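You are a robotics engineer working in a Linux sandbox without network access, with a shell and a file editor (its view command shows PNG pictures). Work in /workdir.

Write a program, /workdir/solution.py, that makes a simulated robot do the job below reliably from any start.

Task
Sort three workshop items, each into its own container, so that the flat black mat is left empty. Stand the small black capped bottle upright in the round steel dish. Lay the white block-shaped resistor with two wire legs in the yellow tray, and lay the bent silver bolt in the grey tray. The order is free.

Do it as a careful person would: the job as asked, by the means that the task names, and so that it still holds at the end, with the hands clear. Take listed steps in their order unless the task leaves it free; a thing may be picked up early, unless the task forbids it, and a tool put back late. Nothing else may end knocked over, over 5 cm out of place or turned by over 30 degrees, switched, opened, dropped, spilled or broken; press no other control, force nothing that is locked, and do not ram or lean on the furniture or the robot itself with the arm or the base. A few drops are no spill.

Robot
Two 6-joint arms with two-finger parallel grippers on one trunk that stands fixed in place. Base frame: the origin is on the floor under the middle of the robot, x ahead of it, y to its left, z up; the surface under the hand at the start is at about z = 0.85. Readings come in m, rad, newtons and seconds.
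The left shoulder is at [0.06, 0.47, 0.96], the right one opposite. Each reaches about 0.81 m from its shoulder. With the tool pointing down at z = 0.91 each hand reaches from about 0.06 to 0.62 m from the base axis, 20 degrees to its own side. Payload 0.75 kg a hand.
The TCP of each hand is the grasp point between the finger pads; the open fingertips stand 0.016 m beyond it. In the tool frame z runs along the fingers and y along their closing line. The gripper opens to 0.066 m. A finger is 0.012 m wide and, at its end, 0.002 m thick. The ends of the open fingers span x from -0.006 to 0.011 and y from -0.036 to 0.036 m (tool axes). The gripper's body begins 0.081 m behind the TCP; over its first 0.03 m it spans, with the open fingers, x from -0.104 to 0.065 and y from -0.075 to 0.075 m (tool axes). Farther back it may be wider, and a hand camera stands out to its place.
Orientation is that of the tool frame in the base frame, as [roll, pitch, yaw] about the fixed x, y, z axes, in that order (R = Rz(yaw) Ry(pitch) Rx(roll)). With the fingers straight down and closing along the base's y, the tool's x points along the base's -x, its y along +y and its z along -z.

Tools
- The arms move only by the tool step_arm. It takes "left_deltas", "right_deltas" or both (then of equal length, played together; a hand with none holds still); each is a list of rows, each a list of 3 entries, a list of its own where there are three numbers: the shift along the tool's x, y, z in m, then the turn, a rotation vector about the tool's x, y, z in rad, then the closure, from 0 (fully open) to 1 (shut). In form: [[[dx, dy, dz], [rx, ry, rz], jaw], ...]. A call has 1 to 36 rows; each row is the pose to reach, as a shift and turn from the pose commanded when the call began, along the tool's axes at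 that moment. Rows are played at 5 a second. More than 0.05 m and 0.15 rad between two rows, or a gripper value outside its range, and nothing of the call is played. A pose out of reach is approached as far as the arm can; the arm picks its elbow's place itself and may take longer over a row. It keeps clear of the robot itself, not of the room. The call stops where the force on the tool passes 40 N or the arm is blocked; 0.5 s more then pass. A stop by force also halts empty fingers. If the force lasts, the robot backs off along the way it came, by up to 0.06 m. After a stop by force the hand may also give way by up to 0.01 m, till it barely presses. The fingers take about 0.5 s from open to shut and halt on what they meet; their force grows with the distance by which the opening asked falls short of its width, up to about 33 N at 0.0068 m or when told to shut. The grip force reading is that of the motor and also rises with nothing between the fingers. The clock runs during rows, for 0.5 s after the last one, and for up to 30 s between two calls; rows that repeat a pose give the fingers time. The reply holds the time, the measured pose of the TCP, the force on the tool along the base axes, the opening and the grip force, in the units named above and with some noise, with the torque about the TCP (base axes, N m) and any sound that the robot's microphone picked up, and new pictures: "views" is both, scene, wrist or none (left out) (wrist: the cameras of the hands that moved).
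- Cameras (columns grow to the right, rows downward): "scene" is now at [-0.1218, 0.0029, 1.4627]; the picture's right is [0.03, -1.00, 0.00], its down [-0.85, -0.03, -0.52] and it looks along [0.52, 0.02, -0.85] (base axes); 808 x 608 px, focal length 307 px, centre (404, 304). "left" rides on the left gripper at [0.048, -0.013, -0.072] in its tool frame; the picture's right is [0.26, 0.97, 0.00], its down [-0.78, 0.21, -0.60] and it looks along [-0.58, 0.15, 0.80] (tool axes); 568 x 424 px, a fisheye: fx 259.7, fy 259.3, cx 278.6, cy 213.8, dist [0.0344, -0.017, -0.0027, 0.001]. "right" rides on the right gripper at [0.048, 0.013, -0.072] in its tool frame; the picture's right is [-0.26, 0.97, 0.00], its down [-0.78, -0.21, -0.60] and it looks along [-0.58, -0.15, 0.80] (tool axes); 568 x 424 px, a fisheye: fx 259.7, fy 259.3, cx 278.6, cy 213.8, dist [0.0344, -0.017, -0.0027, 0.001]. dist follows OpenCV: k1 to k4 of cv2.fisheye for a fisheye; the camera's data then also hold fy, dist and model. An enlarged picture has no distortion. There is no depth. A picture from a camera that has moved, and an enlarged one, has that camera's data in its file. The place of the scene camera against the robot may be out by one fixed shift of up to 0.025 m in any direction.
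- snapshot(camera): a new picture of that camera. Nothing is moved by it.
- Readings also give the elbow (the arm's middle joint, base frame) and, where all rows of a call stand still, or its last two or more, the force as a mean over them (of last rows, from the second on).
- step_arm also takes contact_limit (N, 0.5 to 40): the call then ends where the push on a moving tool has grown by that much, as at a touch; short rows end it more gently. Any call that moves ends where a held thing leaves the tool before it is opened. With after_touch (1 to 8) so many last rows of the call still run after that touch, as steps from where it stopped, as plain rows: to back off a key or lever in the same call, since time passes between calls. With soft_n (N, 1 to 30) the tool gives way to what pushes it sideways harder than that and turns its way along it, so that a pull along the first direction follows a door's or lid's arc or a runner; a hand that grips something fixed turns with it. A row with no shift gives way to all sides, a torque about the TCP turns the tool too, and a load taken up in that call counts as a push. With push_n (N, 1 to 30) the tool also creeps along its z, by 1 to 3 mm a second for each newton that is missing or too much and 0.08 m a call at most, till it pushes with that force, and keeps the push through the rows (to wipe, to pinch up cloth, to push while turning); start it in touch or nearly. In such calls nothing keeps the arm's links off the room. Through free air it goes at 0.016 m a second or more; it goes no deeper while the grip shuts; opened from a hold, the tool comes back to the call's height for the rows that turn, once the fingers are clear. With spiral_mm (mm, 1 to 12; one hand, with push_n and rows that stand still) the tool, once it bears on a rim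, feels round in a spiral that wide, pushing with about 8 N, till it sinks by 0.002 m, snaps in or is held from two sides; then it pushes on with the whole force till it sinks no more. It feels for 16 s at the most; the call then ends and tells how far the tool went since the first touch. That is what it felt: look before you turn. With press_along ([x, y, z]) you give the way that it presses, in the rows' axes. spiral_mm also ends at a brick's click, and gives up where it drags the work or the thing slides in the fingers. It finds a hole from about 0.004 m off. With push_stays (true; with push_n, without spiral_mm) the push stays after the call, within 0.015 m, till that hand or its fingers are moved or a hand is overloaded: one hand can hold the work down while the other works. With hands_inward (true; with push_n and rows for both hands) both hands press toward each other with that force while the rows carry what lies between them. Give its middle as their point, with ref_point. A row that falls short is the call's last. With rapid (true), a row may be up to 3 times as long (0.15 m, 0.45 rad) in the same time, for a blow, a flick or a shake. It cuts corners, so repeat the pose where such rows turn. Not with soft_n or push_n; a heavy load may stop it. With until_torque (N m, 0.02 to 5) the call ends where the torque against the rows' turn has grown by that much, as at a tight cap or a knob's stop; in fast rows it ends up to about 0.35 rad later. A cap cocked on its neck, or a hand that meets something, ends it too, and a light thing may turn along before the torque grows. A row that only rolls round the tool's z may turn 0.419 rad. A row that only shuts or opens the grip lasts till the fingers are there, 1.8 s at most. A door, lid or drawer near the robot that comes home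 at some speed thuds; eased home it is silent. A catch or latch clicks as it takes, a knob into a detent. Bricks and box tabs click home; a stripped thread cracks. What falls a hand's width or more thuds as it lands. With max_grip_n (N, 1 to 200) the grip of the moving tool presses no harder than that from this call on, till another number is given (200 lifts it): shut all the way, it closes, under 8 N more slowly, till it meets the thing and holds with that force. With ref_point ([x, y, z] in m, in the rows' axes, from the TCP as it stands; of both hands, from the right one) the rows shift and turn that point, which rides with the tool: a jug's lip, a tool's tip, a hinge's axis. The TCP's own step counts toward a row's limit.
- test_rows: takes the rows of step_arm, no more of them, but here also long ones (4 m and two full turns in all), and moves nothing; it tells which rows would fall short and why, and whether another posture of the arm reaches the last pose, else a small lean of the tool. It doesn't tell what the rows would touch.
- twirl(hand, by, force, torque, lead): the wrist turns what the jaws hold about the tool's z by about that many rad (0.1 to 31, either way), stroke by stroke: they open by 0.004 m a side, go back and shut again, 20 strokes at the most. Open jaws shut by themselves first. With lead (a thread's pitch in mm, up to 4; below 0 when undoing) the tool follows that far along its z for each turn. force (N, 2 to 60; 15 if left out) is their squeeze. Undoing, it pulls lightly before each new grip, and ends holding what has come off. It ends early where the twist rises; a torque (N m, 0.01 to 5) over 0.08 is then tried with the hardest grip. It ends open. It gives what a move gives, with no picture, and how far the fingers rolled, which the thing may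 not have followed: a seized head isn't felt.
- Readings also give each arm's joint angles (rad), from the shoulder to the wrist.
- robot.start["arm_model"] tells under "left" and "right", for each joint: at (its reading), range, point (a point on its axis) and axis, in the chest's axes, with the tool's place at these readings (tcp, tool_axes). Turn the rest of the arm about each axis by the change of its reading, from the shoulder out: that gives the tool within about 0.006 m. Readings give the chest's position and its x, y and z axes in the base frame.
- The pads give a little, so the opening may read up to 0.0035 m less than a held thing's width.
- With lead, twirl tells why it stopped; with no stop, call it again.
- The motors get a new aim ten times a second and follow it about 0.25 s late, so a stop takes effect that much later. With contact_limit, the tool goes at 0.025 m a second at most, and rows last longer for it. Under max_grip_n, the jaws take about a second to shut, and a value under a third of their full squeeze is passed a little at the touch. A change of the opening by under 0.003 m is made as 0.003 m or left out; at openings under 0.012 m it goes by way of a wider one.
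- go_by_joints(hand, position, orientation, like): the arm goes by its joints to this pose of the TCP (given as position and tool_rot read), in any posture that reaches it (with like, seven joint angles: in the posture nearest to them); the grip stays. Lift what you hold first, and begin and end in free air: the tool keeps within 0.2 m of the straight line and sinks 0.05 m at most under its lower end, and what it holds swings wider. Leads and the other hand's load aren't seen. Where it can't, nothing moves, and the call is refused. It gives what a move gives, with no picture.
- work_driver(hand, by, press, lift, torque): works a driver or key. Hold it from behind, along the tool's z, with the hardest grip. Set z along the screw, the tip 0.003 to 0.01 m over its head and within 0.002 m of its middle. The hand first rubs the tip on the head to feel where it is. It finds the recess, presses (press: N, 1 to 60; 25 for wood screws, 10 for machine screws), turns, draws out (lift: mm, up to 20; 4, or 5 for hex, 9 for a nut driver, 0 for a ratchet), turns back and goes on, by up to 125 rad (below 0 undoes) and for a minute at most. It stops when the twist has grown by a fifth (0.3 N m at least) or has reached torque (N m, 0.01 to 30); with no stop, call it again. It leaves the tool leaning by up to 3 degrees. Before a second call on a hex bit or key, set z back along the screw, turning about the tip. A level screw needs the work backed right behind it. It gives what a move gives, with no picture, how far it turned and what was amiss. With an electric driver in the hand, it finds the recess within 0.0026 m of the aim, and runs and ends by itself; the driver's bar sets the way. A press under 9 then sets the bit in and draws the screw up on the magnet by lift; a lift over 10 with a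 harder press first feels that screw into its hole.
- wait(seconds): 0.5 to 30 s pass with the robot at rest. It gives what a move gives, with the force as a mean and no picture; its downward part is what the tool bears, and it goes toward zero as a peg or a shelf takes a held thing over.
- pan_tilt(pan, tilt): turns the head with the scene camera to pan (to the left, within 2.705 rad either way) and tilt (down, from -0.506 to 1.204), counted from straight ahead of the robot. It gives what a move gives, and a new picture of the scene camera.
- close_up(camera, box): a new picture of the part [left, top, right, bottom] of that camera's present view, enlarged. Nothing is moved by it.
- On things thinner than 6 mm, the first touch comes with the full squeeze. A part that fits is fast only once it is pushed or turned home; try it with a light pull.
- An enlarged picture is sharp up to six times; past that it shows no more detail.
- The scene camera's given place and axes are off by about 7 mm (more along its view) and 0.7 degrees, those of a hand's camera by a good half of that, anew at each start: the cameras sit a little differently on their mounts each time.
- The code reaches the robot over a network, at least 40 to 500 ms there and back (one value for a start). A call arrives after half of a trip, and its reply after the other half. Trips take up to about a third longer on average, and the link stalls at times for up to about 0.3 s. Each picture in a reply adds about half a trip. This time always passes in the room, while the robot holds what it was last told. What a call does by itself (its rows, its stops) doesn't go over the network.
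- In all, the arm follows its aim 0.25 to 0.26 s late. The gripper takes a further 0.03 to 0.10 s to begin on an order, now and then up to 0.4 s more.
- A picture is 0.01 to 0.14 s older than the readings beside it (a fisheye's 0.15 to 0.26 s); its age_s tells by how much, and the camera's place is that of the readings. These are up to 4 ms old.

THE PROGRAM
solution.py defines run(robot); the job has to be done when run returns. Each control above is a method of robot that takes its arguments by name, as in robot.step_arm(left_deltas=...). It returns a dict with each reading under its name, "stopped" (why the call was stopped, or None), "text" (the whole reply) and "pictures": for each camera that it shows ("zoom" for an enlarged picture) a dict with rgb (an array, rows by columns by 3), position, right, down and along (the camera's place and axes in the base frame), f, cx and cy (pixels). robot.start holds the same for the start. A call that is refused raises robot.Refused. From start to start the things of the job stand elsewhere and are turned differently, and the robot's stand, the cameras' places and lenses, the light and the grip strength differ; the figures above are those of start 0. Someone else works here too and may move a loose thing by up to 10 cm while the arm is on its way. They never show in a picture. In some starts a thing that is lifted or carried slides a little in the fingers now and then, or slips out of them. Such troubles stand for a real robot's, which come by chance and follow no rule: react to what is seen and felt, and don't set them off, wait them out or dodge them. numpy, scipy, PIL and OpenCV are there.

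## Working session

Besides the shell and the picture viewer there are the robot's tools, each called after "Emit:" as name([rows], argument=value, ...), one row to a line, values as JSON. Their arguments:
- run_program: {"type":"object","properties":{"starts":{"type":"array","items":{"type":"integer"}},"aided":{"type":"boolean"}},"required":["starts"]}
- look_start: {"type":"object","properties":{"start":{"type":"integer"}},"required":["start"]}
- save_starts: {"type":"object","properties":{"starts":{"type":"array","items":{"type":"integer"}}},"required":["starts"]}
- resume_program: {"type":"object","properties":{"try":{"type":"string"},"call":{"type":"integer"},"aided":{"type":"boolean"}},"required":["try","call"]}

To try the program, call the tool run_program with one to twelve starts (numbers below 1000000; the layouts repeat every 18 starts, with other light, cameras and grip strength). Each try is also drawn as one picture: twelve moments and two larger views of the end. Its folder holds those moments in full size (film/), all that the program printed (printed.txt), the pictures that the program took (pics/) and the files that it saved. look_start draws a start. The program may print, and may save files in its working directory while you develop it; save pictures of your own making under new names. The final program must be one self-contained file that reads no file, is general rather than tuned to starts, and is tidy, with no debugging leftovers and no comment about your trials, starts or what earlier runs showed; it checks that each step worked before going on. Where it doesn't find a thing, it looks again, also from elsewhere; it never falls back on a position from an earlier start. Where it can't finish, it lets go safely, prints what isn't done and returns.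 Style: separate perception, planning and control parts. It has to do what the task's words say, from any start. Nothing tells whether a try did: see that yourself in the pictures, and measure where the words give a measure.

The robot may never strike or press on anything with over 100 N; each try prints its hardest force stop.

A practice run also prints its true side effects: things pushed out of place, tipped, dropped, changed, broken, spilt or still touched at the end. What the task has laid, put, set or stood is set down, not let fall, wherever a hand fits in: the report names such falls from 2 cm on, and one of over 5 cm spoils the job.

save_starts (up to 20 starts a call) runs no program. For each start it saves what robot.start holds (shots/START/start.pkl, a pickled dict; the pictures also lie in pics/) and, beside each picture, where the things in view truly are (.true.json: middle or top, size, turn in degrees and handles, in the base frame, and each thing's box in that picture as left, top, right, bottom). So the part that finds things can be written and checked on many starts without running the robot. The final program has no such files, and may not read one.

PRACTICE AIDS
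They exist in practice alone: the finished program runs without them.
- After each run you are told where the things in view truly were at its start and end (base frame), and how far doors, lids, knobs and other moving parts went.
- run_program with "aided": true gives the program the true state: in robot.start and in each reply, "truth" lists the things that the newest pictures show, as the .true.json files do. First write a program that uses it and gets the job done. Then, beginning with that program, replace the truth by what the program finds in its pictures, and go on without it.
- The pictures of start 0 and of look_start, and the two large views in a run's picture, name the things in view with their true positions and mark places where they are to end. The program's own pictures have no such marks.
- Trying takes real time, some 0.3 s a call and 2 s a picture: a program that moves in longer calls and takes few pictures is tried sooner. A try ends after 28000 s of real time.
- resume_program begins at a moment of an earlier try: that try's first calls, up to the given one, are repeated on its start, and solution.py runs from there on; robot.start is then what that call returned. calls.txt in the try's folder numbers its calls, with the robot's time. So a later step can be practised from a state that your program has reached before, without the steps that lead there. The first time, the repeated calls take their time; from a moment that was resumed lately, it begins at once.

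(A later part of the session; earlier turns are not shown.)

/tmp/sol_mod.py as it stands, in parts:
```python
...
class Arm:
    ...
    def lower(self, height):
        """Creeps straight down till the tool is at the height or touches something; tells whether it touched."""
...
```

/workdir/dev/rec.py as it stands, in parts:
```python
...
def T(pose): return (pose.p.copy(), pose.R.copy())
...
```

Emit:
run_program(starts=[108,109,110,111,112,113,114,115,116,117], aided=true)

```text
start 108: the program ran to its end; ended at 285 s after 163 calls; force stops 0; side effects: none; picture: runs/017_start108/film.png
truly, at the start (base frame, m): flux bottle middle [0.4, 0.18, 0.887], turned -90.0 degrees; dish top [0.361, 0.398, 0.864], turned -83.0 degrees; power resistor middle [0.325, 0.175, 0.863], turned -90.0 degrees; parts tray top [0.414, -0.067, 0.852], turned -87.0 degrees; bent bolt middle [0.388, 0.115, 0.863], turned 81.0 degrees; scrap tray top [0.273, -0.112, 0.852], turned -31.0 degrees; flux bottle cap middle [0.4, 0.18, 0.911], turned -90.0 degrees; scrap tray middle [0.273, -0.112, 0.86], turned -31.0 degrees; new carbon filter middle [0.36, 0.15, 0.854], turned -90.0 degrees; ribbon cable middle [0.51, 0.212, 0.911], turned to -0.0 degrees (shut 0.0, open 40.0); capacitor middle [0.4, -0.04, 0.857], turned -95.0 degrees; ribbon cable middle [0.469, 0.25, 0.866], turned to -0.0 degrees (shut 0.0, open 40.0); parts tray middle [0.414, -0.067, 0.86], turned -87.0 degrees; brass standoff middle [0.399, -0.092, 0.854], turned -67.0 degrees; capacitor middle [0.428, -0.036, 0.857], turned -82.0 degrees; steel parts dish middle [0.361, 0.398, 0.871], turned -83.0 degrees
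truly, at the end (base frame, m): flux bottle middle [0.363, 0.398, 0.892], turned -60.0 degrees; dish top [0.361, 0.398, 0.864], turned -83.0 degrees; power resistor middle [0.414, -0.062, 0.856], turned -92.0 degrees; parts tray top [0.414, -0.067, 0.852], turned -87.0 degrees; bent bolt middle [0.278, -0.109, 0.856], turned 56.0 degrees; scrap tray top [0.273, -0.112, 0.852], turned -31.0 degrees; flux bottle cap middle [0.363, 0.398, 0.916], turned -60.0 degrees; board brush middle [0.366, -0.49, 0.858], turned -10.0 degrees; steel parts dish middle [0.361, 0.398, 0.871], turned -83.0 degrees; spliced wire middle [0.47, -0.521, 0.852], turned -82.0 degrees; battery middle [0.492, 0.442, 0.857], turned 7.0 degrees; battery middle [0.488, 0.412, 0.857], turned -10.0 degrees; used carbon filter middle [0.566, -0.61, 0.954], turned -90.0 degrees; brass wool middle [0.488, -0.385, 0.871], slid to -0.0 (shut 0.0, open 0.012); probe lead middle [0.537, 0.545, 0.863]; brass wool pot middle [0.488, -0.385, 0.865], turned -90.0 degrees
truly, parts that move: ribbon cable turns from 0 (shut) to 40 (open) degrees: -0 at the start, -0 to -0 on the way, -0 at the end; ribbon cable turns from 0 (shut) to 40 (open) degrees: -0 at the start, -0 to -0 on the way, -0 at the end; brass wool slides from 0 (shut) to 12 (open) mm: -0 at the start, -0 to -0 on the way, -0 at the end; fume fan switch turns from -12 (shut) to 12 (open) degrees: -12 at the start, -12 to -12 on the way, -12 at the end; ribbon cable turns from 0 (shut) to 40 (open) degrees: -0 at the start, -0 to -0 on the way, -0 at the end; wire loom turns from 0 (shut) to 40 (open) degrees: -0 at the start, -0 to -0 on the way, -0 at the end; wire loom turns from 0 (shut) to 40 (open) degrees: 0 at the start, 0 to 0 on the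 way, 0 at the end; wire loom turns from 0 (shut) to 40 (open) degrees: 0 at the start, 0 to 0 on the way, 0 at the end
Looking again: the bolt is not in the fingers.
Looking again: the resistor is not in the fingers.
Done: all three items are in their containers.

start 109: the program ran to its end; ended at 316 s after 162 calls; force stops 0; side effects: none; picture: runs/017_start109/film.png
truly, at the start (base frame, m): flux bottle middle [0.4, 0.03, 0.887], turned -90.0 degrees; dish top [0.338, 0.227, 0.864], turned -79.0 degrees; power resistor middle [0.309, -0.025, 0.863], turned 78.0 degrees; parts tray top [0.397, -0.223, 0.852], turned -103.0 degrees; bent bolt middle [0.384, -0.03, 0.863], turned 109.0 degrees; scrap tray top [0.294, -0.272, 0.852], turned 92.0 degrees; flux bottle cap middle [0.4, 0.03, 0.911], turned -90.0 degrees; new carbon filter middle [0.36, 0.0, 0.854], turned -90.0 degrees; steel parts dish middle [0.338, 0.227, 0.871], turned -79.0 degrees; ribbon cable middle [0.469, 0.1, 0.866], turned to -0.0 degrees (shut 0.0, open 40.0); ribbon cable middle [0.51, 0.062, 0.911], turned to -0.0 degrees (shut 0.0, open 40.0); scrap tray middle [0.294, -0.272, 0.86], turned 92.0 degrees; brass standoff middle [0.376, -0.243, 0.854], turned -83.0 degrees; capacitor middle [0.391, -0.193, 0.857], turned -111.0 degrees; parts tray middle [0.397, -0.223, 0.86], turned -103.0 degrees; control knob middle [0.405, -0.254, 0.86], turned -103.0 degrees
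truly, at the end (base frame, m): flux bottle middle [0.341, 0.229, 0.892], turned -89.0 degrees; dish top [0.338, 0.227, 0.864], turned -79.0 degrees; power resistor middle [0.397, -0.233, 0.856], turned 77.0 degrees; parts tray top [0.397, -0.223, 0.852], turned -103.0 degrees; bent bolt middle [0.299, -0.275, 0.856], turned -2.0 degrees; scrap tray top [0.294, -0.272, 0.852], turned 92.0 degrees; board brush middle [0.366, -0.64, 0.858], turned -10.0 degrees; brass wool middle [0.488, -0.535, 0.871], slid to -0.0 (shut 0.0, open 0.012); brass wool pot middle [0.488, -0.535, 0.865], turned -90.0 degrees; flux bottle cap middle [0.341, 0.229, 0.916], turned -89.0 degrees; scrap tray middle [0.294, -0.272, 0.86], turned 92.0 degrees; case lid middle [0.365, 0.73, 0.853], turned -78.0 degrees; spliced wire middle [0.47, -0.671, 0.852], turned -82.0 degrees; probe lead middle [0.537, 0.545, 0.863]; steel parts dish middle [0.338, 0.227, 0.871], turned -79.0 degrees; probe lead middle [0.537, 0.395, 0.863]
truly, parts that move: ribbon cable turns from 0 (shut) to 40 (open) degrees: -0 at the start, -0 to -0 on the way, -0 at the end; ribbon cable turns from 0 (shut) to 40 (open) degrees: -0 at the start, -0 to -0 on the way, -0 at the end; brass wool slides from 0 (shut) to 12 (open) mm: -0 at the start, -0 to -0 on the way, -0 at the end; ribbon cable turns from 0 (shut) to 40 (open) degrees: -0 at the start, -0 to -0 on the way, -0 at the end; output board turns from 0 (shut) to 40 (open) degrees: 0 at the start, 0 to 0 on the way, 0 at the end; wire loom turns from 0 (shut) to 40 (open) degrees: 0 at the start, 0 to 0 on the way, 0 at the end; wire loom turns from 0 (shut) to 40 (open) degrees: -0 at the start, -0 to -0 on the way, -0 at the end; wire loom turns from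 0 (shut) to 40 (open) degrees: 0 at the start, 0 to 0 on the way, 0 at the end
Looking again: the bolt is not in the fingers.
Looking again: the resistor is not in the fingers.
Done: all three items are in their containers.

start 110: the program ran to its end; ended at 388 s after 169 calls; force stops 0; side effects: none; picture: runs/017_start110/film.png
truly, at the start (base frame, m): flux bottle middle [0.45, -0.02, 0.887], turned -90.0 degrees; dish top [0.36, 0.136, 0.864], turned 40.0 degrees; power resistor middle [0.387, -0.034, 0.863], turned 164.0 degrees; parts tray top [0.348, -0.193, 0.852], turned -104.0 degrees; bent bolt middle [0.4, -0.085, 0.863], turned -90.0 degrees; scrap tray top [0.35, -0.324, 0.852], turned -60.0 degrees; steel parts dish middle [0.36, 0.136, 0.871], turned 40.0 degrees; flux bottle cap middle [0.45, -0.02, 0.911], turned -90.0 degrees; capacitor middle [0.342, -0.163, 0.857], turned -112.0 degrees; brass standoff middle [0.327, -0.213, 0.854], turned -84.0 degrees; parts tray middle [0.348, -0.193, 0.86], turned -104.0 degrees; control knob middle [0.356, -0.224, 0.86], turned -104.0 degrees; capacitor middle [0.37, -0.167, 0.857], turned -99.0 degrees; new carbon filter middle [0.41, -0.05, 0.854], turned -90.0 degrees; scrap tray middle [0.35, -0.324, 0.86], turned -60.0 degrees; ribbon cable middle [0.519, 0.05, 0.866], turned to -0.0 degrees (shut 0.0, open 40.0)
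truly, at the end (base frame, m): flux bottle middle [0.361, 0.136, 0.892], turned -90.0 degrees; dish top [0.36, 0.136, 0.864], turned 40.0 degrees; power resistor middle [0.348, -0.192, 0.856], turned -110.0 degrees; parts tray top [0.348, -0.193, 0.852], turned -104.0 degrees; bent bolt middle [0.359, -0.272, 0.874], turned 10.0 degrees; scrap tray top [0.35, -0.324, 0.852], turned -60.0 degrees; scrap tray middle [0.35, -0.324, 0.86], turned -60.0 degrees; case lid middle [0.415, 0.68, 0.853], turned -78.0 degrees; board brush middle [0.416, -0.69, 0.858], turned -10.0 degrees; brass wool middle [0.538, -0.585, 0.871], slid to -0.0 (shut 0.0, open 0.012); brass wool pot middle [0.538, -0.585, 0.865], turned -90.0 degrees; control knob middle [0.356, -0.224, 0.86], turned -104.0 degrees; brass standoff middle [0.327, -0.213, 0.854], turned -84.0 degrees; parts tray middle [0.348, -0.193, 0.86], turned -104.0 degrees; probe lead middle [0.587, 0.495, 0.863]; lamp board middle [0.565, -0.38, 0.859], turned -86.0 degrees
truly, parts that move: ribbon cable turns from 0 (shut) to 40 (open) degrees: -0 at the start, -0 to -0 on the way, -0 at the end; brass wool slides from 0 (shut) to 12 (open) mm: -0 at the start, -0 to -0 on the way, -0 at the end; output board turns from 0 (shut) to 40 (open) degrees: 0 at the start, 0 to 0 on the way, 0 at the end; wire loom turns from 0 (shut) to 40 (open) degrees: 0 at the start, 0 to 0 on the way, 0 at the end; wire loom turns from 0 (shut) to 40 (open) degrees: -0 at the start, -0 to -0 on the way, -0 at the end; wire loom turns from 0 (shut) to 40 (open) degrees: 0 at the start, 0 to 0 on the way, 0 at the end; wire loom turns from 0 (shut) to 40 (open) degrees: 0 at the start, 0 to 0 on the way, 0 at the end; mode dial turns from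 0 (shut) to 270 (open) degrees: 0 at the start, 0 to 0 on the way, 0 at the end
Looking again: the bolt is not in the fingers.
Looking again: the bolt lies otherwise than it seemed.
Looking again: the bolt is no longer where it was.
Looking again: the resistor is not in the fingers.
Looking again: the bolt is out of reach.
Not done: the bolt is not in the grey tray.

start 111: the program ran to its end; ended at 255 s after 130 calls; force stops 0; side effects: none; picture: runs/017_start111/film.png
truly, at the start (base frame, m): flux bottle middle [0.45, 0.13, 0.887], turned -90.0 degrees; dish top [0.391, 0.34, 0.864], turned 92.0 degrees; power resistor middle [0.367, 0.135, 0.863], turned -81.0 degrees; parts tray top [0.459, -0.018, 0.852], turned 7.0 degrees; bent bolt middle [0.4, 0.065, 0.863], turned -90.0 degrees; scrap tray top [0.329, -0.09, 0.852], turned -25.0 degrees; flux bottle cap middle [0.45, 0.13, 0.911], turned -90.0 degrees; scrap tray middle [0.329, -0.09, 0.86], turned -25.0 degrees; steel parts dish middle [0.391, 0.34, 0.871], turned 92.0 degrees; new carbon filter middle [0.41, 0.1, 0.854], turned -90.0 degrees; ribbon cable middle [0.519, 0.2, 0.866], turned to -0.0 degrees (shut 0.0, open 40.0); ribbon cable middle [0.56, 0.162, 0.911], turned to -0.0 degrees (shut 0.0, open 40.0); capacitor middle [0.433, -0.034, 0.857], turned -1.0 degrees; capacitor middle [0.427, -0.006, 0.857], turned 12.0 degrees; parts tray middle [0.459, -0.018, 0.86], turned 7.0 degrees; brass standoff middle [0.485, -0.031, 0.854], turned 27.0 degrees
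truly, at the end (base frame, m): flux bottle middle [0.391, 0.341, 0.892], turned -60.0 degrees; dish top [0.391, 0.34, 0.864], turned 92.0 degrees; power resistor middle [0.457, -0.013, 0.856], turned -2.0 degrees; parts tray top [0.459, -0.018, 0.852], turned 7.0 degrees; bent bolt middle [0.323, -0.091, 0.856], turned -117.0 degrees; scrap tray top [0.329, -0.09, 0.852], turned -25.0 degrees; flux bottle cap middle [0.391, 0.341, 0.916], turned -60.0 degrees; board brush middle [0.416, -0.54, 0.858], turned -10.0 degrees; steel parts dish middle [0.391, 0.34, 0.871], turned 92.0 degrees; spliced wire middle [0.52, -0.572, 0.852], turned -82.0 degrees; brass wool middle [0.538, -0.435, 0.871], slid to -0.0 (shut 0.0, open 0.012); brass wool pot middle [0.538, -0.435, 0.865], turned -90.0 degrees; battery middle [0.542, 0.392, 0.857], turned 7.0 degrees; battery middle [0.538, 0.362, 0.857], turned -10.0 degrees; probe lead middle [0.587, 0.495, 0.863]; used carbon filter middle [0.616, -0.66, 0.954], turned -90.0 degrees
truly, parts that move: ribbon cable turns from 0 (shut) to 40 (open) degrees: -0 at the start, -0 to -0 on the way, -0 at the end; ribbon cable turns from 0 (shut) to 40 (open) degrees: -0 at the start, -0 to -0 on the way, -0 at the end; brass wool slides from 0 (shut) to 12 (open) mm: -0 at the start, -0 to -0 on the way, -0 at the end; ribbon cable turns from 0 (shut) to 40 (open) degrees: -0 at the start, -0 to -0 on the way, -0 at the end; output board turns from 0 (shut) to 40 (open) degrees: 0 at the start, 0 to 0 on the way, 0 at the end; wire loom turns from 0 (shut) to 40 (open) degrees: 0 at the start, 0 to 0 on the way, 0 at the end; wire loom turns from 0 (shut) to 40 (open) degrees: -0 at the start, -0 to -0 on the way, -0 at the end;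 wire loom turns from 0 (shut) to 40 (open) degrees: 0 at the start, 0 to 0 on the way, 0 at the end
Looking again: the bolt is not in the fingers.
Looking again: the resistor is not in the fingers.
Done: all three items are in their containers.

start 112: the program ran to its end; ended at 240 s after 128 calls; force stops 0; side effects: none; picture: runs/017_start112/film.png
truly, at the start (base frame, m): flux bottle middle [0.5, -0.02, 0.887], turned -90.0 degrees; dish top [0.427, 0.204, 0.864], turned -87.0 degrees; power resistor middle [0.425, -0.025, 0.863], turned -90.0 degrees; parts tray top [0.502, -0.242, 0.852], turned 82.0 degrees; bent bolt middle [0.45, -0.085, 0.863], turned -90.0 degrees; scrap tray top [0.39, -0.306, 0.852], turned -62.0 degrees; case lid middle [0.465, 0.68, 0.853], turned -78.0 degrees; scrap tray middle [0.39, -0.306, 0.86], turned -62.0 degrees; control knob middle [0.491, -0.212, 0.86], turned 82.0 degrees; flux bottle cap middle [0.5, -0.02, 0.911], turned -90.0 degrees; capacitor middle [0.483, -0.27, 0.857], turned 87.0 degrees; new carbon filter middle [0.46, -0.05, 0.854], turned -90.0 degrees; parts tray middle [0.502, -0.242, 0.86], turned 82.0 degrees; capacitor middle [0.511, -0.272, 0.857], turned 74.0 degrees; stubby screwdriver middle [0.67, 0.74, 0.866], turned 10.0 degrees; small pliers middle [0.689, 0.634, 0.856], turned -15.0 degrees
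truly, at the end (base frame, m): flux bottle middle [0.426, 0.201, 0.892], turned -90.0 degrees; dish top [0.427, 0.204, 0.864], turned -87.0 degrees; power resistor middle [0.506, -0.239, 0.856], turned 82.0 degrees; parts tray top [0.502, -0.242, 0.852], turned 82.0 degrees; bent bolt middle [0.405, -0.295, 0.856], turned 16.0 degrees; scrap tray top [0.392, -0.305, 0.852], turned -64.0 degrees; scrap tray middle [0.392, -0.305, 0.86], turned -64.0 degrees; case lid middle [0.465, 0.68, 0.853], turned -78.0 degrees; board brush middle [0.466, -0.69, 0.858], turned -10.0 degrees; capacitor middle [0.483, -0.27, 0.857], turned 87.0 degrees; brass wool middle [0.588, -0.585, 0.871], slid to -0.0 (shut 0.0, open 0.012); brass wool pot middle [0.588, -0.585, 0.865], turned -90.0 degrees; flux bottle cap middle [0.426, 0.201, 0.916], turned -90.0 degrees; capacitor middle [0.511, -0.272, 0.857], turned 74.0 degrees; parts tray middle [0.502, -0.242, 0.86], turned 82.0 degrees; control knob middle [0.491, -0.212, 0.86], turned 82.0 degrees
truly, parts that move: output board turns from 0 (shut) to 40 (open) degrees: 0 at the start, 0 to 0 on the way, 0 at the end; brass wool slides from 0 (shut) to 12 (open) mm: -0 at the start, -0 to -0 on the way, -0 at the end; ribbon cable turns from 0 (shut) to 40 (open) degrees: -0 at the start, -0 to -0 on the way, -0 at the end; wire loom turns from 0 (shut) to 40 (open) degrees: -0 at the start, -0 to -0 on the way, -0 at the end; wire loom turns from 0 (shut) to 40 (open) degrees: 0 at the start, 0 to 0 on the way, 0 at the end; ribbon cable turns from 0 (shut) to 40 (open) degrees: -0 at the start, -0 to -0 on the way, -0 at the end; ribbon cable turns from 0 (shut) to 40 (open) degrees: -0 at the start, -0 to -0 on the way, -0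 at the end; wire loom turns from 0 (shut) to 40 (open) degrees: 0 at the start, 0 to 0 on the way, 0 at the end
Looking again: the bolt is not in the fingers.
Looking again: the resistor is not in the fingers.
Done: all three items are in their containers.

start 113: the program ran to its end; ended at 276 s after 134 calls; force stops 0; side effects: none; picture: runs/017_start113/film.png
truly, at the start (base frame, m): flux bottle middle [0.4, 0.08, 0.887], turned -90.0 degrees; dish top [0.311, 0.338, 0.864], turned 88.0 degrees; power resistor middle [0.312, 0.078, 0.863], turned -33.0 degrees; parts tray top [0.434, -0.072, 0.852], turned 173.0 degrees; bent bolt middle [0.35, 0.015, 0.863], turned -90.0 degrees; scrap tray top [0.287, -0.092, 0.852], turned 102.0 degrees; flux bottle cap middle [0.4, 0.08, 0.911], turned -90.0 degrees; scrap tray middle [0.287, -0.092, 0.86], turned 102.0 degrees; control knob middle [0.404, -0.084, 0.86], turned 173.0 degrees; new carbon filter middle [0.36, 0.05, 0.854], turned -90.0 degrees; brass standoff middle [0.412, -0.054, 0.854], turned -167.0 degrees; ribbon cable middle [0.469, 0.15, 0.866], turned to -0.0 degrees (shut 0.0, open 40.0); parts tray middle [0.434, -0.072, 0.86], turned 173.0 degrees; ribbon cable middle [0.51, 0.112, 0.911], turned to -0.0 degrees (shut 0.0, open 40.0); steel parts dish middle [0.311, 0.338, 0.871], turned 88.0 degrees; capacitor middle [0.462, -0.091, 0.857], turned 178.0 degrees
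truly, at the end (base frame, m): flux bottle middle [0.31, 0.34, 0.892], turned -75.0 degrees; dish top [0.311, 0.338, 0.864], turned 88.0 degrees; power resistor middle [0.431, -0.074, 0.856], turned -17.0 degrees; parts tray top [0.434, -0.072, 0.852], turned 173.0 degrees; bent bolt middle [0.273, -0.095, 0.856], turned -170.0 degrees; scrap tray top [0.287, -0.092, 0.852], turned 102.0 degrees; flux bottle cap middle [0.31, 0.34, 0.916], turned -75.0 degrees; board brush middle [0.366, -0.59, 0.858], turned -10.0 degrees; steel parts dish middle [0.311, 0.338, 0.871], turned 88.0 degrees; brass wool middle [0.488, -0.485, 0.871], slid to -0.0 (shut 0.0, open 0.012); brass wool pot middle [0.488, -0.485, 0.865], turned -90.0 degrees; spliced wire middle [0.47, -0.621, 0.852], turned -82.0 degrees; probe lead middle [0.537, 0.445, 0.863]; battery middle [0.492, 0.342, 0.857], turned 7.0 degrees; probe lead middle [0.537, 0.595, 0.863]; used carbon filter middle [0.566, -0.71, 0.954], turned -90.0 degrees
truly, parts that move: ribbon cable turns from 0 (shut) to 40 (open) degrees: -0 at the start, -0 to -0 on the way, -0 at the end; ribbon cable turns from 0 (shut) to 40 (open) degrees: -0 at the start, -0 to -0 on the way, -0 at the end; brass wool slides from 0 (shut) to 12 (open) mm: -0 at the start, -0 to -0 on the way, -0 at the end; ribbon cable turns from 0 (shut) to 40 (open) degrees: -0 at the start, -0 to -0 on the way, -0 at the end; output board turns from 0 (shut) to 40 (open) degrees: 0 at the start, 0 to 0 on the way, 0 at the end; wire loom turns from 0 (shut) to 40 (open) degrees: 0 at the start, 0 to 0 on the way, 0 at the end; wire loom turns from 0 (shut) to 40 (open) degrees: -0 at the start, -0 to -0 on the way, -0 at the end; wire loom turns from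 0 (shut) to 40 (open) degrees: 0 at the start, 0 to 0 on the way, 0 at the end
Looking again: the bolt is not in the fingers.
Looking again: the resistor is not in the fingers.
Done: all three items are in their containers.

start 114: the program ran to its end; ended at 360 s after 188 calls; force stops 0; side effects: none; picture: runs/017_start114/film.png
truly, at the start (base frame, m): flux bottle middle [0.5, -0.02, 0.887], turned -90.0 degrees; dish top [0.438, 0.215, 0.864], turned 158.0 degrees; power resistor middle [0.397, -0.017, 0.863], turned 100.0 degrees; parts tray top [0.51, -0.23, 0.852], turned -90.0 degrees; bent bolt middle [0.45, -0.085, 0.863], turned -90.0 degrees; scrap tray top [0.403, -0.301, 0.852], turned -15.0 degrees; scrap tray middle [0.403, -0.301, 0.86], turned -15.0 degrees; flux bottle cap middle [0.5, -0.02, 0.911], turned -90.0 degrees; new carbon filter middle [0.46, -0.05, 0.854], turned -90.0 degrees; capacitor middle [0.497, -0.202, 0.857], turned -98.0 degrees; steel parts dish middle [0.438, 0.215, 0.871], turned 158.0 degrees; parts tray middle [0.51, -0.23, 0.86], turned -90.0 degrees; capacitor middle [0.525, -0.2, 0.857], turned -85.0 degrees; control knob middle [0.525, -0.258, 0.86], turned -90.0 degrees; ribbon cable middle [0.569, 0.05, 0.866], turned to -0.0 degrees (shut 0.0, open 40.0); ribbon cable middle [0.61, 0.012, 0.911], turned to -0.0 degrees (shut 0.0, open 40.0)
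truly, at the end (base frame, m): flux bottle middle [0.437, 0.214, 0.892], turned -75.0 degrees; dish top [0.438, 0.215, 0.864], turned 158.0 degrees; power resistor middle [0.481, -0.186, 0.874], turned -129.0 degrees; parts tray top [0.51, -0.23, 0.852], turned -90.0 degrees; bent bolt middle [0.401, -0.307, 0.856], turned -108.0 degrees; scrap tray top [0.403, -0.301, 0.852], turned -15.0 degrees; case lid middle [0.465, 0.68, 0.853], turned -78.0 degrees; scrap tray middle [0.403, -0.301, 0.86], turned -15.0 degrees; board brush middle [0.466, -0.69, 0.858], turned -10.0 degrees; flux bottle cap middle [0.437, 0.214, 0.916], turned -75.0 degrees; brass wool middle [0.588, -0.585, 0.871], slid to -0.0 (shut 0.0, open 0.012); brass wool pot middle [0.588, -0.585, 0.865], turned -90.0 degrees; steel parts dish middle [0.438, 0.215, 0.871], turned 158.0 degrees; brass standoff middle [0.494, -0.254, 0.854], turned -70.0 degrees; spliced wire middle [0.57, -0.721, 0.852], turned -82.0 degrees; probe lead middle [0.637, 0.495, 0.863]
truly, parts that move: ribbon cable turns from 0 (shut) to 40 (open) degrees: -0 at the start, -0 to -0 on the way, -0 at the end; ribbon cable turns from 0 (shut) to 40 (open) degrees: -0 at the start, -0 to -0 on the way, -0 at the end; ribbon cable turns from 0 (shut) to 40 (open) degrees: -0 at the start, -0 to -0 on the way, -0 at the end; brass wool slides from 0 (shut) to 12 (open) mm: -0 at the start, -0 to -0 on the way, -0 at the end; wire loom turns from 0 (shut) to 40 (open) degrees: -0 at the start, -0 to -0 on the way, -0 at the end; wire loom turns from 0 (shut) to 40 (open) degrees: 0 at the start, 0 to 0 on the way, 0 at the end; wire loom turns from 0 (shut) to 40 (open) degrees: 0 at the start, 0 to 0 on the way, 0 at the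 end; mode dial turns from 0 (shut) to 270 (open) degrees: 0 at the start, 0 to 0 on the way, 0 at the end
Looking again: the bolt is not in the fingers.
Looking again: the resistor is not in the fingers.
Looking again: the resistor lies otherwise than it seemed.
Looking again: the resistor lies otherwise than it seemed.
Looking again: the resistor lies otherwise than it seemed.
Looking again: the resistor is no longer where it was.
Looking again: the resistor lies otherwise than it seemed.
Looking again: the resistor lies otherwise than it seemed.
Looking again: the resistor lies otherwise than it seemed.
Not done: the resistor is not in the yellow tray.

start 115: the program ran to its end; ended at 377 s after 228 calls; force stops 0; side effects: none; picture: runs/017_start115/film.png
truly, at the start (base frame, m): flux bottle middle [0.45, 0.18, 0.887], turned -90.0 degrees; dish top [0.32, 0.4, 0.864], turned 176.0 degrees; power resistor middle [0.354, 0.164, 0.863], turned -63.0 degrees; parts tray top [0.411, 0.012, 0.852], turned 78.0 degrees; bent bolt middle [0.441, 0.116, 0.863], turned -76.0 degrees; scrap tray top [0.29, 0.022, 0.852], turned 158.0 degrees; scrap tray middle [0.29, 0.022, 0.86], turned 158.0 degrees; capacitor middle [0.39, -0.014, 0.857], turned 83.0 degrees; control knob middle [0.402, 0.042, 0.86], turned 78.0 degrees; parts tray middle [0.411, 0.012, 0.86], turned 78.0 degrees; capacitor middle [0.418, -0.018, 0.857], turned 70.0 degrees; brass standoff middle [0.432, 0.032, 0.854], turned 98.0 degrees; flux bottle cap middle [0.45, 0.18, 0.911], turned -90.0 degrees; new carbon filter middle [0.41, 0.15, 0.854], turned -90.0 degrees; steel parts dish middle [0.32, 0.4, 0.871], turned 176.0 degrees; desoldering braid middle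 [0.561, -0.078, 0.854], turned 25.0 degrees
truly, at the end (base frame, m): flux bottle middle [0.323, 0.401, 0.892], turned -74.0 degrees; dish top [0.32, 0.4, 0.864], turned 176.0 degrees; power resistor middle [0.414, 0.013, 0.856], turned -107.0 degrees; parts tray top [0.412, 0.012, 0.852], turned 78.0 degrees; bent bolt middle [0.279, 0.034, 0.856], turned 61.0 degrees; scrap tray top [0.289, 0.022, 0.852], turned 160.0 degrees; flux bottle cap middle [0.323, 0.401, 0.916], turned -74.0 degrees; steel parts dish middle [0.32, 0.4, 0.871], turned 176.0 degrees; board brush middle [0.416, -0.49, 0.858], turned -10.0 degrees; spliced wire middle [0.52, -0.522, 0.852], turned -82.0 degrees; brass wool middle [0.538, -0.385, 0.871], slid to -0.0 (shut 0.0, open 0.012); battery middle [0.542, 0.442, 0.857], turned 7.0 degrees; brass wool pot middle [0.538, -0.385, 0.865], turned -90.0 degrees; battery middle [0.538, 0.412, 0.857], turned -10.0 degrees; used carbon filter middle [0.616, -0.61, 0.954], turned -90.0 degrees; probe lead middle [0.587, 0.545, 0.863]
truly, parts that move: ribbon cable turns from 0 (shut) to 40 (open) degrees: -0 at the start, -0 to -0 on the way, -0 at the end; brass wool slides from 0 (shut) to 12 (open) mm: -0 at the start, -0 to -0 on the way, -0 at the end; fume fan switch turns from -12 (shut) to 12 (open) degrees: -12 at the start, -12 to -12 on the way, -12 at the end; wire loom turns from 0 (shut) to 40 (open) degrees: -0 at the start, -0 to -0 on the way, -0 at the end; wire loom turns from 0 (shut) to 40 (open) degrees: 0 at the start, 0 to 0 on the way, 0 at the end; wire loom turns from 0 (shut) to 40 (open) degrees: 0 at the start, 0 to 0 on the way, 0 at the end; output board turns from 0 (shut) to 40 (open) degrees: 0 at the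 start, 0 to 0 on the way, 0 at the end; ribbon cable turns from 0 (shut) to 40 (open) degrees: -0 at the start, -0 to -0 on the way, -0 at the end
Looking again: the bolt is not in the fingers.
Looking again: the bolt lies otherwise than it seemed.
Looking again: the resistor is not in the fingers.
Done: all three items are in their containers.

start 116: the program ran to its end; ended at 378 s after 164 calls; force stops 0; side effects: none; picture: runs/017_start116/film.png
truly, at the start (base frame, m): flux bottle middle [0.4, 0.18, 0.887], turned -90.0 degrees; dish top [0.288, 0.382, 0.864], turned 99.0 degrees; power resistor middle [0.325, 0.175, 0.863], turned -90.0 degrees; parts tray top [0.338, -0.153, 0.852], turned -43.0 degrees; bent bolt middle [0.35, 0.115, 0.863], turned -90.0 degrees; scrap tray top [0.374, -0.01, 0.852], turned -118.0 degrees; flux bottle cap middle [0.4, 0.18, 0.911], turned -90.0 degrees; capacitor middle [0.327, -0.121, 0.857], turned -38.0 degrees; scrap tray middle [0.374, -0.01, 0.86], turned -118.0 degrees; capacitor middle [0.309, -0.143, 0.857], turned -51.0 degrees; parts tray middle [0.338, -0.153, 0.86], turned -43.0 degrees; control knob middle [0.369, -0.161, 0.86], turned -43.0 degrees; steel parts dish middle [0.288, 0.382, 0.871], turned 99.0 degrees; ribbon cable middle [0.51, 0.212, 0.911], turned to -0.0 degrees (shut 0.0, open 40.0); brass standoff middle [0.345, -0.181, 0.854], turned -23.0 degrees; ribbon cable middle [0.469, 0.25, 0.866], turned to -0.0 degrees (shut 0.0, open 40.0)
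truly, at the end (base frame, m): flux bottle middle [0.288, 0.38, 0.892], turned -66.0 degrees; dish top [0.288, 0.382, 0.864], turned 100.0 degrees; power resistor middle [0.34, -0.151, 0.856], turned 136.0 degrees; parts tray top [0.338, -0.153, 0.852], turned -43.0 degrees; bent bolt middle [0.391, -0.016, 0.856], turned -33.0 degrees; scrap tray top [0.374, -0.01, 0.852], turned -118.0 degrees; flux bottle cap middle [0.288, 0.38, 0.916], turned -66.0 degrees; board brush middle [0.366, -0.49, 0.858], turned -10.0 degrees; steel parts dish middle [0.288, 0.382, 0.871], turned 100.0 degrees; spliced wire middle [0.47, -0.521, 0.852], turned -82.0 degrees; used carbon filter middle [0.566, -0.61, 0.954], turned -90.0 degrees; battery middle [0.492, 0.442, 0.857], turned 7.0 degrees; battery middle [0.488, 0.412, 0.857], turned -10.0 degrees; brass wool middle [0.488, -0.385, 0.871], slid to -0.0 (shut 0.0, open 0.012); brass wool pot middle [0.488, -0.385, 0.865], turned -90.0 degrees; probe lead middle [0.537, 0.545, 0.863]
truly, parts that move: ribbon cable turns from 0 (shut) to 40 (open) degrees: -0 at the start, -0 to -0 on the way, -0 at the end; ribbon cable turns from 0 (shut) to 40 (open) degrees: -0 at the start, -0 to -0 on the way, -0 at the end; brass wool slides from 0 (shut) to 12 (open) mm: -0 at the start, -0 to -0 on the way, -0 at the end; fume fan switch turns from -12 (shut) to 12 (open) degrees: -12 at the start, -12 to -12 on the way, -12 at the end; ribbon cable turns from 0 (shut) to 40 (open) degrees: -0 at the start, -0 to -0 on the way, -0 at the end; wire loom turns from 0 (shut) to 40 (open) degrees: -0 at the start, -0 to -0 on the way, -0 at the end; wire loom turns from 0 (shut) to 40 (open) degrees: 0 at the start, 0 to 0 on the way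, 0 at the end; wire loom turns from 0 (shut) to 40 (open) degrees: 0 at the start, 0 to 0 on the way, 0 at the end
Looking again: the bottle is not in the fingers.
Looking again: the bolt is not in the fingers.
Looking again: the resistor is no longer where it was.
Looking again: the resistor is not in the fingers.
Done: all three items are in their containers.

start 117: the program ran to its end; ended at 323 s after 170 calls; force stops 0; side effects: none; picture: runs/017_start117/film.png
truly, at the start (base frame, m): flux bottle middle [0.45, 0.08, 0.887], turned -90.0 degrees; dish top [0.344, 0.213, 0.864], turned -166.0 degrees; power resistor middle [0.384, 0.087, 0.863], turned 139.0 degrees; parts tray top [0.461, -0.187, 0.852], turned 95.0 degrees; bent bolt middle [0.4, 0.015, 0.863], turned -90.0 degrees; scrap tray top [0.305, -0.232, 0.852], turned -34.0 degrees; flux bottle cap middle [0.45, 0.08, 0.911], turned -90.0 degrees; steel parts dish middle [0.344, 0.213, 0.871], turned -166.0 degrees; scrap tray middle [0.305, -0.232, 0.86], turned -34.0 degrees; control knob middle [0.444, -0.16, 0.86], turned 95.0 degrees; capacitor middle [0.448, -0.218, 0.857], turned 100.0 degrees; new carbon filter middle [0.41, 0.05, 0.854], turned -90.0 degrees; parts tray middle [0.461, -0.187, 0.86], turned 95.0 degrees; brass standoff middle [0.475, -0.161, 0.854], turned 115.0 degrees; capacitor middle [0.476, -0.214, 0.857], turned 87.0 degrees; ribbon cable middle [0.519, 0.15, 0.866], turned to -0.0 degrees (shut 0.0, open 40.0)
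truly, at the end (base frame, m): flux bottle middle [0.346, 0.215, 0.892], turned -89.0 degrees; dish top [0.344, 0.213, 0.864], turned -166.0 degrees; power resistor middle [0.459, -0.186, 0.856], turned -85.0 degrees; parts tray top [0.461, -0.187, 0.852], turned 95.0 degrees; bent bolt middle [0.315, -0.213, 0.856], turned 51.0 degrees; scrap tray top [0.307, -0.229, 0.852], turned -34.0 degrees; board brush middle [0.416, -0.59, 0.858], turned -10.0 degrees; brass wool middle [0.538, -0.485, 0.871], slid to -0.0 (shut 0.0, open 0.012); brass wool pot middle [0.538, -0.485, 0.865], turned -90.0 degrees; spliced wire middle [0.52, -0.621, 0.852], turned -82.0 degrees; scrap tray middle [0.307, -0.229, 0.86], turned -34.0 degrees; case lid middle [0.415, 0.78, 0.853], turned -78.0 degrees; flux bottle cap middle [0.346, 0.215, 0.916], turned -89.0 degrees; probe lead middle [0.587, 0.595, 0.863]; probe lead middle [0.587, 0.445, 0.863]; battery middle [0.542, 0.342, 0.857], turned 7.0 degrees
truly, parts that move: ribbon cable turns from 0 (shut) to 40 (open) degrees: -0 at the start, -0 to -0 on the way, -0 at the end; brass wool slides from 0 (shut) to 12 (open) mm: -0 at the start, -0 to -0 on the way, -0 at the end; output board turns from 0 (shut) to 40 (open) degrees: 0 at the start, 0 to 0 on the way, 0 at the end; wire loom turns from 0 (shut) to 40 (open) degrees: 0 at the start, 0 to 0 on the way, 0 at the end; wire loom turns from 0 (shut) to 40 (open) degrees: -0 at the start, -0 to -0 on the way, -0 at the end; wire loom turns from 0 (shut) to 40 (open) degrees: 0 at the start, 0 to 0 on the way, 0 at the end; ribbon cable turns from 0 (shut) to 40 (open) degrees: -0 at the start, -0 to -0 on the way, -0 at the end; ribbon cable turns from 0 (shut) to 40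 (open) degrees: -0 at the start, -0 to -0 on the way, -0 at the end
Looking again: the bolt is not in the fingers.
Looking again: the resistor is not in the fingers.
Looking again: the resistor lies otherwise than it seemed.
Done: all three items are in their containers.
```

```bash
cd /workdir; for d in runs/0{05,06,07,08,09,10,11,12,16,17}_*; do [ -f $d/dev.txt ] || continue; python - "$d" <<'E'
import sys
d=sys.argv[1]; L=open(d+'/dev.txt').read().split('\n')
out=[]; staged=False
for l in L:
    if 'STAGED' in l: staged=True
    if 'not in the fingers' in l:
        if not staged: out.append('OUT '+l.split('the ')[1].split()[0])
        staged=False
    if 'SLIDE' in l and not staged: out.append('slide '+l.split('SLIDE')[1].split()[0]+l.split('world')[1].split(']')[0]+']')
if out: print(d[5:],out[:5])
E
done | cut -c1-220; ls runs | cut -c1-3 | uniq -c
```

```text
007_start38 ['slide bolt [-8.  22.  -2.6]', 'slide bolt [ 0.4 -1.1  1.9]', 'slide resistor [-2.6 19.4 -0.8]']
007_start41 ['slide bottle [2.1 4.6 3.2]', 'slide bolt [-32.8   2.5  -1.1]', 'slide resistor [ 6.2 11.7  1.6]']
007_start42 ['slide bottle [ 0.9  2.2 -4. ]', 'slide bottle [ 3.4 -1.5  1.9]', 'slide bolt [-0.2 -6.4 -2.2]', 'slide resistor [ 0.8 -6.4 -1.1]', 'slide resistor [-5.1 -1.1  1.2]']
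007_start43 ['slide bottle [2.4 6.6 0.4]', 'slide bottle [-1.5 -4.5 -1.5]', 'slide bolt [-7.1 -6.3 -0.9]', 'slide resistor [-5.4 -4.8 -3.3]']
007_start44 ['slide bottle [ 2.5  5.6 -0.8]', 'slide bottle [-1.1 -8.8 -3.4]', 'slide bolt [ 5.1 -6.1  1. ]', 'slide resistor [ 2.3 -4.7 -0.6]', 'slide resistor [-1.8  4.  -0.1]']
007_start45 ['slide bottle [3.3 2.2 1. ]', 'slide bolt [30.1 23.7  0.7]', 'slide bolt [-3.6 -1.6 -1.6]', 'slide resistor [-5.7  4.7  1.1]', 'slide resistor [-6.4  8.7 -1.6]']
007_start46 ['slide bolt [12.2 -1.7  0.3]']
007_start47 ['slide bolt [-0.5 -6.8  0.9]', 'slide bolt [-2.8  2.5 -1.5]', 'slide resistor [8.3 4.7 0.2]']
008_start50 ['slide bottle [  2.9   3.1 -19.6]']
008_start57 ['slide resistor [ 7.  -0.2  9.2]', 'slide resistor [-5.6 -0.1 -9.7]']
009_start50 ['slide bottle [  3.1   2.3 -23.1]']
010_start0 ['OUT bottle', 'OUT bolt', 'slide bolt [ -25.9 -152.     1.8]', 'OUT resistor', 'slide bottle [ 17.8 -52.6 -70.6]']
010_start12 ['OUT bottle', 'slide bottle [ 89.7 -38.8 158.8]', 'slide bottle [ 0.9 -3.8 17.5]', 'slide bottle [  0.4  -0.3 -14.1]', 'OUT bolt']
010_start16 ['OUT bottle', 'slide bottle [  33.7 -285.8 -293.6]', 'slide bottle [ 3.6  1.9 12.9]', 'slide bottle [-0.1  1.  -8.8]', 'slide bottle [ 8.5 -1.3 -7. ]']
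010_start2 ['OUT bottle', 'OUT bolt', 'OUT resistor', 'slide resistor [-20.  -81.6  -0.1]']
010_start7 ['OUT bottle', 'slide bottle [-23.  -14.9   0.3]', 'OUT bolt', 'OUT resistor', 'OUT bolt']
010_start9 ['OUT bottle', 'OUT bolt', 'slide bolt [78.8 35.5 -0.5]', 'OUT resistor', 'slide resistor [217.9  -3.3   0.9]']
011_start58 ['slide bottle [-22.9  26.5 -83.3]', 'OUT bottle', 'OUT bottle', 'slide bottle [ 4.4 -0.5  0.4]']
011_start64 ['slide bottle [ -1.9  -2.5 -18.7]']
012_start71 ['slide bottle [-3.1 -1.1 -0.6]']
012_start75 ['slide bottle [-1.1 -1.5 -6. ]']
012_start78 ['slide bottle [ 82.1 -81.  -89. ]', 'OUT bottle', 'OUT bottle']
016_start97 ['slide bottle [  0.9   3.6 -23.2]', 'slide bolt [  2.8 -10.3  -7.4]']
016_start98 ['slide resistor [ 1.3 -0.5 -5.2]', 'slide resistor [4.2 2.1 5.4]']
017_start108 ['OUT bolt', 'OUT resistor']
017_start109 ['OUT bolt', 'OUT resistor']
017_start110 ['OUT bolt', 'OUT resistor']
017_start111 ['OUT bolt', 'OUT resistor']
017_start112 ['OUT bolt', 'OUT resistor']
017_start113 ['OUT bolt', 'OUT resistor']
017_start114 ['OUT bolt', 'OUT resistor']
017_start115 ['OUT bolt', 'slide bolt [-0.6 -5.9 -6.1]', 'OUT resistor']
017_start116 ['slide bottle [ 19.5 -22.2 -76.5]', 'OUT bottle', 'OUT bottle', 'OUT bolt', 'OUT resistor']
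017_start117 ['OUT bolt', 'OUT resistor']
      1 002
      2 003
      7 004
      1 005
      4 006
      8 007
     10 008
      5 009
      6 010
     12 011
     12 012
      6 013
      8 014
      8 015
     12 016
     10 017
```

```bash
cd /workdir; grep -nE 'SCENE|PLAN|TROUBLE|spot|truth flux|SLIDE|SOUND|grip' runs/017_start116/dev.txt | cut -c1-200 | head -24; cat > dev/t63.py <<'E'
import sys,glob,re,numpy as np
# lateral drift and height left over in lower()
for pre in sys.argv[1:]:
    D=[];LF=[];T=0
    for d in sorted(glob.glob('/workdir/runs/'+pre+'*')):
        L=[l for l in open(d+'/dev.txt').read().split('\n') if 'truth' not in l]
        for i,l in enumerate(L):
            if ' lower ' in l:
                j=i-1; mv=[]
                while ' move ' in L[j] or 'STOP' in L[j] or 'SOUND' in L[j]:
                    if ' move ' in L[j]: mv.append([np.array(x.split(),float) for x in re.findall(r'\[([-\d. e]+)\]',L[j])[:2]])
                    j-=1
                if mv:
                    D.append((len(mv),np.linalg.norm((mv[0][0]+mv[0][1]-mv[-1][0])[:2]),float(l.split('left')[1]),'touched' in l))
    D=np.array(D); print(pre,len(D),'touched',D[:,3].sum()); print(np.percentile(D[:,:3],[0,10,50,90,100],axis=0).T.round(1))
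E
python dev/t63.py 016 017
```

```text
1:[1 3s]    truth flux bottle [0.4, 0.18, 0.887] yaw -90.0 tilt 0 [0.859, 0.914]
9:[8 12s] SCENE steel 0 0.87 [281 400 850] y0; yellow 0 0.80 [ 340 -136  850] y137; grey 0 0.85 [375   8 850] y63; black 0 0.83 [357 169 850] y-179; bottle 0 0.80 [397 200 859] y0; bolt 0 0.69 [350 13
10:[8 12s] PLAN bottle left cost 0.00 0.00 lean 0 roll 0 steel dish [281.  400.5 864. ] y30 op 0.062 shapes 0 0 cpu 0.7
16:[13 34s]   spot bottle 0 0.76 [-1.   0.1  0. ]
31:[23 51s]    truth flux bottle [0.399, 0.179, 0.887] yaw -90.0 tilt 0 [0.859, 0.914]
32:[23 51s]  grip l 0.0 -> 34.0 24.4 tip [396.3 198.7 875.7]
33:[24 55s]    truth flux bottle [0.34, 0.291, 0.878] yaw -82.0 tilt 0 [0.85, 0.905]
36:[24 55s] SLIDE bottle world [ 19.5 -22.2 -76.5] tool [-28.3 -11.8  76. ] turn 12 tilt 0 0 op 0.0
37:[24 55s] TROUBLE the bottle is not in the fingers
38:[24 55s] TROUBLE the bottle is not in the fingers
39:[25 57s]  grip l 0.049 -> 48.8 0.1 tip [318.  332.8 943.2]
42:[31 65s] SCENE steel 0 0.87 [281 401 850] y0; yellow 0 0.80 [ 340 -136  850] y137; grey 0 0.86 [374   9 850] y63; black 0 0.89 [356 169 850] y-179; bottle 0 0.89 [334 310 850] y0; bolt 0 0.68 [350 
43:[31 65s] PLAN bottle left cost 0.00 0.00 lean 0 roll 0 steel dish [281.1 400.9 864. ] y15 op 0.062 shapes 0 0 cpu 0.7
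46:[33 99s]   spot bottle 0 0.72 [ 0.1 -0.4  0. ]
58:[41 118s]    truth flux bottle [0.338, 0.289, 0.878] yaw -81.0 tilt 0 [0.85, 0.905]
59:[41 118s]  grip l 0.0 -> 34.0 24.0 tip [332.2 308.3 868.3]
60:[42 121s]    truth flux bottle [0.287, 0.386, 0.955] yaw -64.0 tilt 2 [0.926, 0.983]
65:[45 125s]    truth flux bottle [0.288, 0.381, 0.955] yaw -65.0 tilt 0 [0.927, 0.982]
68:[47 128s]    truth flux bottle [0.289, 0.381, 0.928] yaw -65.0 tilt 0 [0.9, 0.956]
71:[49 132s]    truth flux bottle [0.289, 0.381, 0.925] yaw -65.0 tilt 0 [0.897, 0.953]
73:[50 134s]    truth flux bottle [0.289, 0.381, 0.922] yaw -65.0 tilt 0 [0.894, 0.95]
75:[51 136s]    truth flux bottle [0.289, 0.381, 0.918] yaw -66.0 tilt 0 [0.89, 0.946]
77:[52 138s]    truth flux bottle [0.289, 0.381, 0.915] yaw -66.0 tilt 0 [0.887, 0.943]
79:[53 140s]    truth flux bottle [0.289, 0.381, 0.912] yaw -65.0 tilt 0 [0.884, 0.939]
016 76 touched 2.0
[[ 1.   1.   3.  10.5 13. ]
 [ 0.1  0.3  1.   2.9 13.4]
 [-2.9 -1.2 -0.4  0.4 21.4]]
017 71 touched 6.0
[[ 1.   2.   3.  10.  13. ]
 [ 0.   0.2  0.7  1.3  2.2]
 [-2.3 -1.   0.   0.4  1.5]]
```

```bash
cd /workdir; for s in 110 114; do grep -nE 'SCENE|PLAN|TROUBLE|spot|STAGED' runs/017_start$s/dev.txt | sed -E 's/SCENE.*bottle/SCENE/' | cut -c1-170 | sed -n '5,26p'; echo; done; grep -n "truth bent" runs/017_start110/dev.txt | tail -2;  grep -n "truth power" runs/017_start114/dev.txt | tail -2
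```

```text
68:[47 97s] PLAN bolt right cost 0.03 0.00 lean 0 roll 0 grey tray [ 364.2 -335.   852. ] y120 op 0.024 shapes 0 0 cpu 0.4
74:[52 111s]   spot bolt 0 0.81 [-0.2  1.   0. ]
101:[67 138s] STAGED DROP bolt 21 27
106:[70 144s] TROUBLE the bolt is not in the fingers
107:[70 144s] TROUBLE the bolt is not in the fingers
112:[78 156s] SCENE 0 0.83 [375 126 864] y0; bolt 0 0.43 [ 395 -294  850] y104; resistor 0 0.81 [404 -40 859] y164 home [True, False, False]
113:[78 156s] PLAN bolt right cost 4.44 0.06 lean 8 roll 5 grey tray [ 364.3 -334.9  852. ] y119 op 0.01575 shapes 0 0 cpu 0.7
116:[80 170s]   spot bolt 1 0.72 [-38.7  -1.6   2. ]
117:[80 170s] TROUBLE the bolt lies otherwise than it seemed
121:[86 183s] SCENE 0 0.83 [375 126 864] y0; bolt 0 0.43 [ 395 -293  850] y102; resistor 0 0.81 [404 -40 859] y164 home [True, False, False]
122:[86 183s] PLAN bolt right cost 4.57 0.03 lean 5 roll 5 grey tray [ 364.4 -334.8  852. ] y119 op 0.01575 shapes 0 0 cpu 0.8
125:[88 197s]   spot bolt 0 0.60 [-39.7  -3.    2. ]
132:[91 204s] TROUBLE the bolt is no longer where it was
135:[97 214s] SCENE 0 0.83 [375 126 864] y0; bolt -; resistor 0 0.81 [404 -40 859] y164 home [True, False, False]
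136:[97 214s] PLAN resistor right cost 0.11 0.61 lean 6 roll 0 yellow tray [ 361.4 -203.5  852. ] y-110 op 0.026 shapes 0 0 cpu 0.3
139:[99 229s]   spot resistor 0 0.75 [0.1 0.1 0. ]
158:[111 250s] STAGED DROP resistor 2 21
163:[114 255s] TROUBLE the resistor is not in the fingers
164:[114 255s] TROUBLE the resistor is not in the fingers
169:[122 269s] SCENE 0 0.83 [375 126 864] y0; bolt -; resistor 0 0.80 [406 -35 859] y174 home [True, False, False]
170:[122 269s] PLAN resistor right cost 0.15 0.61 lean 6 roll 0 yellow tray [ 361.4 -203.5  852. ] y-110 op 0.026 shapes 0 0 cpu 0.2
173:[124 286s]   spot resistor 0 0.80 [0.2 0.5 0. ]

73:[51 86s] PLAN bolt right cost 0.83 0.03 lean 6 roll 0 grey tray [ 405.8 -289.8  852. ] y-16 op 0.024 shapes 0 0 cpu 0.3
79:[56 96s]   spot bolt 0 0.67 [0.3 0.6 0. ]
99:[68 113s] STAGED DROP bolt 12 18
104:[71 118s] TROUBLE the bolt is not in the fingers
105:[71 118s] TROUBLE the bolt is not in the fingers
110:[79 128s] SCENE 0 0.77 [441 225 864] y0; bolt 0 0.65 [ 420 -214  850] y-10; resistor 0 0.60 [400  -6 859] y100 home [True, False, False]
111:[79 128s] PLAN bolt right cost 0.03 0.03 lean 0 roll 0 grey tray [ 405.8 -289.8  852. ] y-16 op 0.024 shapes 0 0 cpu 0.6
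114:[81 141s]   spot bolt 0 0.66 [-0.7  0.5  0. ]
153:[109 179s] SCENE 0 0.77 [441 225 864] y0; bolt 0 0.52 [ 404 -292  852] y-16; resistor 0 0.60 [400  -6 859] y100 home [True, True, False]
154:[109 179s] PLAN resistor right cost 0.32 0.84 lean 12 roll 0 yellow tray [ 513.8 -225.6  852. ] y-90 op 0.026 shapes 0 0 cpu 0.4
157:[111 193s]   spot resistor 0 0.54 [ 0.6 -0.1  0. ]
173:[120 210s] STAGED DROP resistor 26 35
178:[123 214s] TROUBLE the resistor is not in the fingers
179:[123 214s] TROUBLE the resistor is not in the fingers
184:[131 225s] SCENE 0 0.77 [441 225 864] y0; bolt 0 0.52 [ 405 -292  852] y-16; resistor 0 0.54 [ 503 -182  852] y53 home [True, True, False]
185:[131 225s] PLAN resistor right cost 5.03 1.43 lean 24 roll 5 yellow tray [ 513.8 -225.6  852. ] y-90 op 0.017499999999999998 shapes 0 0 cpu 0.3
188:[133 234s]   spot resistor 0 0.56 [-10.1  24.6  -2. ]
189:[133 234s] TROUBLE the resistor lies otherwise than it seemed
193:[139 244s] SCENE 0 0.77 [441 225 864] y0; bolt 0 0.52 [ 405 -292  852] y-16; resistor 0 0.52 [ 503 -182  852] y53 home [True, True, False]
194:[139 244s] PLAN resistor right cost 5.03 1.43 lean 24 roll 5 yellow tray [ 513.8 -225.6  852. ] y-90 op 0.017499999999999998 shapes 0 0 cpu 0.3
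197:[141 253s]   spot resistor 0 0.80 [-7.8 24.5 -2. ]
198:[141 253s] TROUBLE the resistor lies otherwise than it seemed

102:[68 140s]    truth bent bolt [0.364, -0.277, 0.874] yaw 3.0 tilt 0 [0.868, 0.879]
128:[90 204s]    truth bent bolt [0.359, -0.272, 0.874] yaw 10.0 tilt 0 [0.868, 0.879]
174:[121 212s]    truth power resistor [0.482, -0.187, 0.874] yaw -129.0 tilt 0 [0.87, 0.879]
208:[150 275s]    truth power resistor [0.481, -0.186, 0.874] yaw -129.0 tilt 0 [0.87, 0.879]
```

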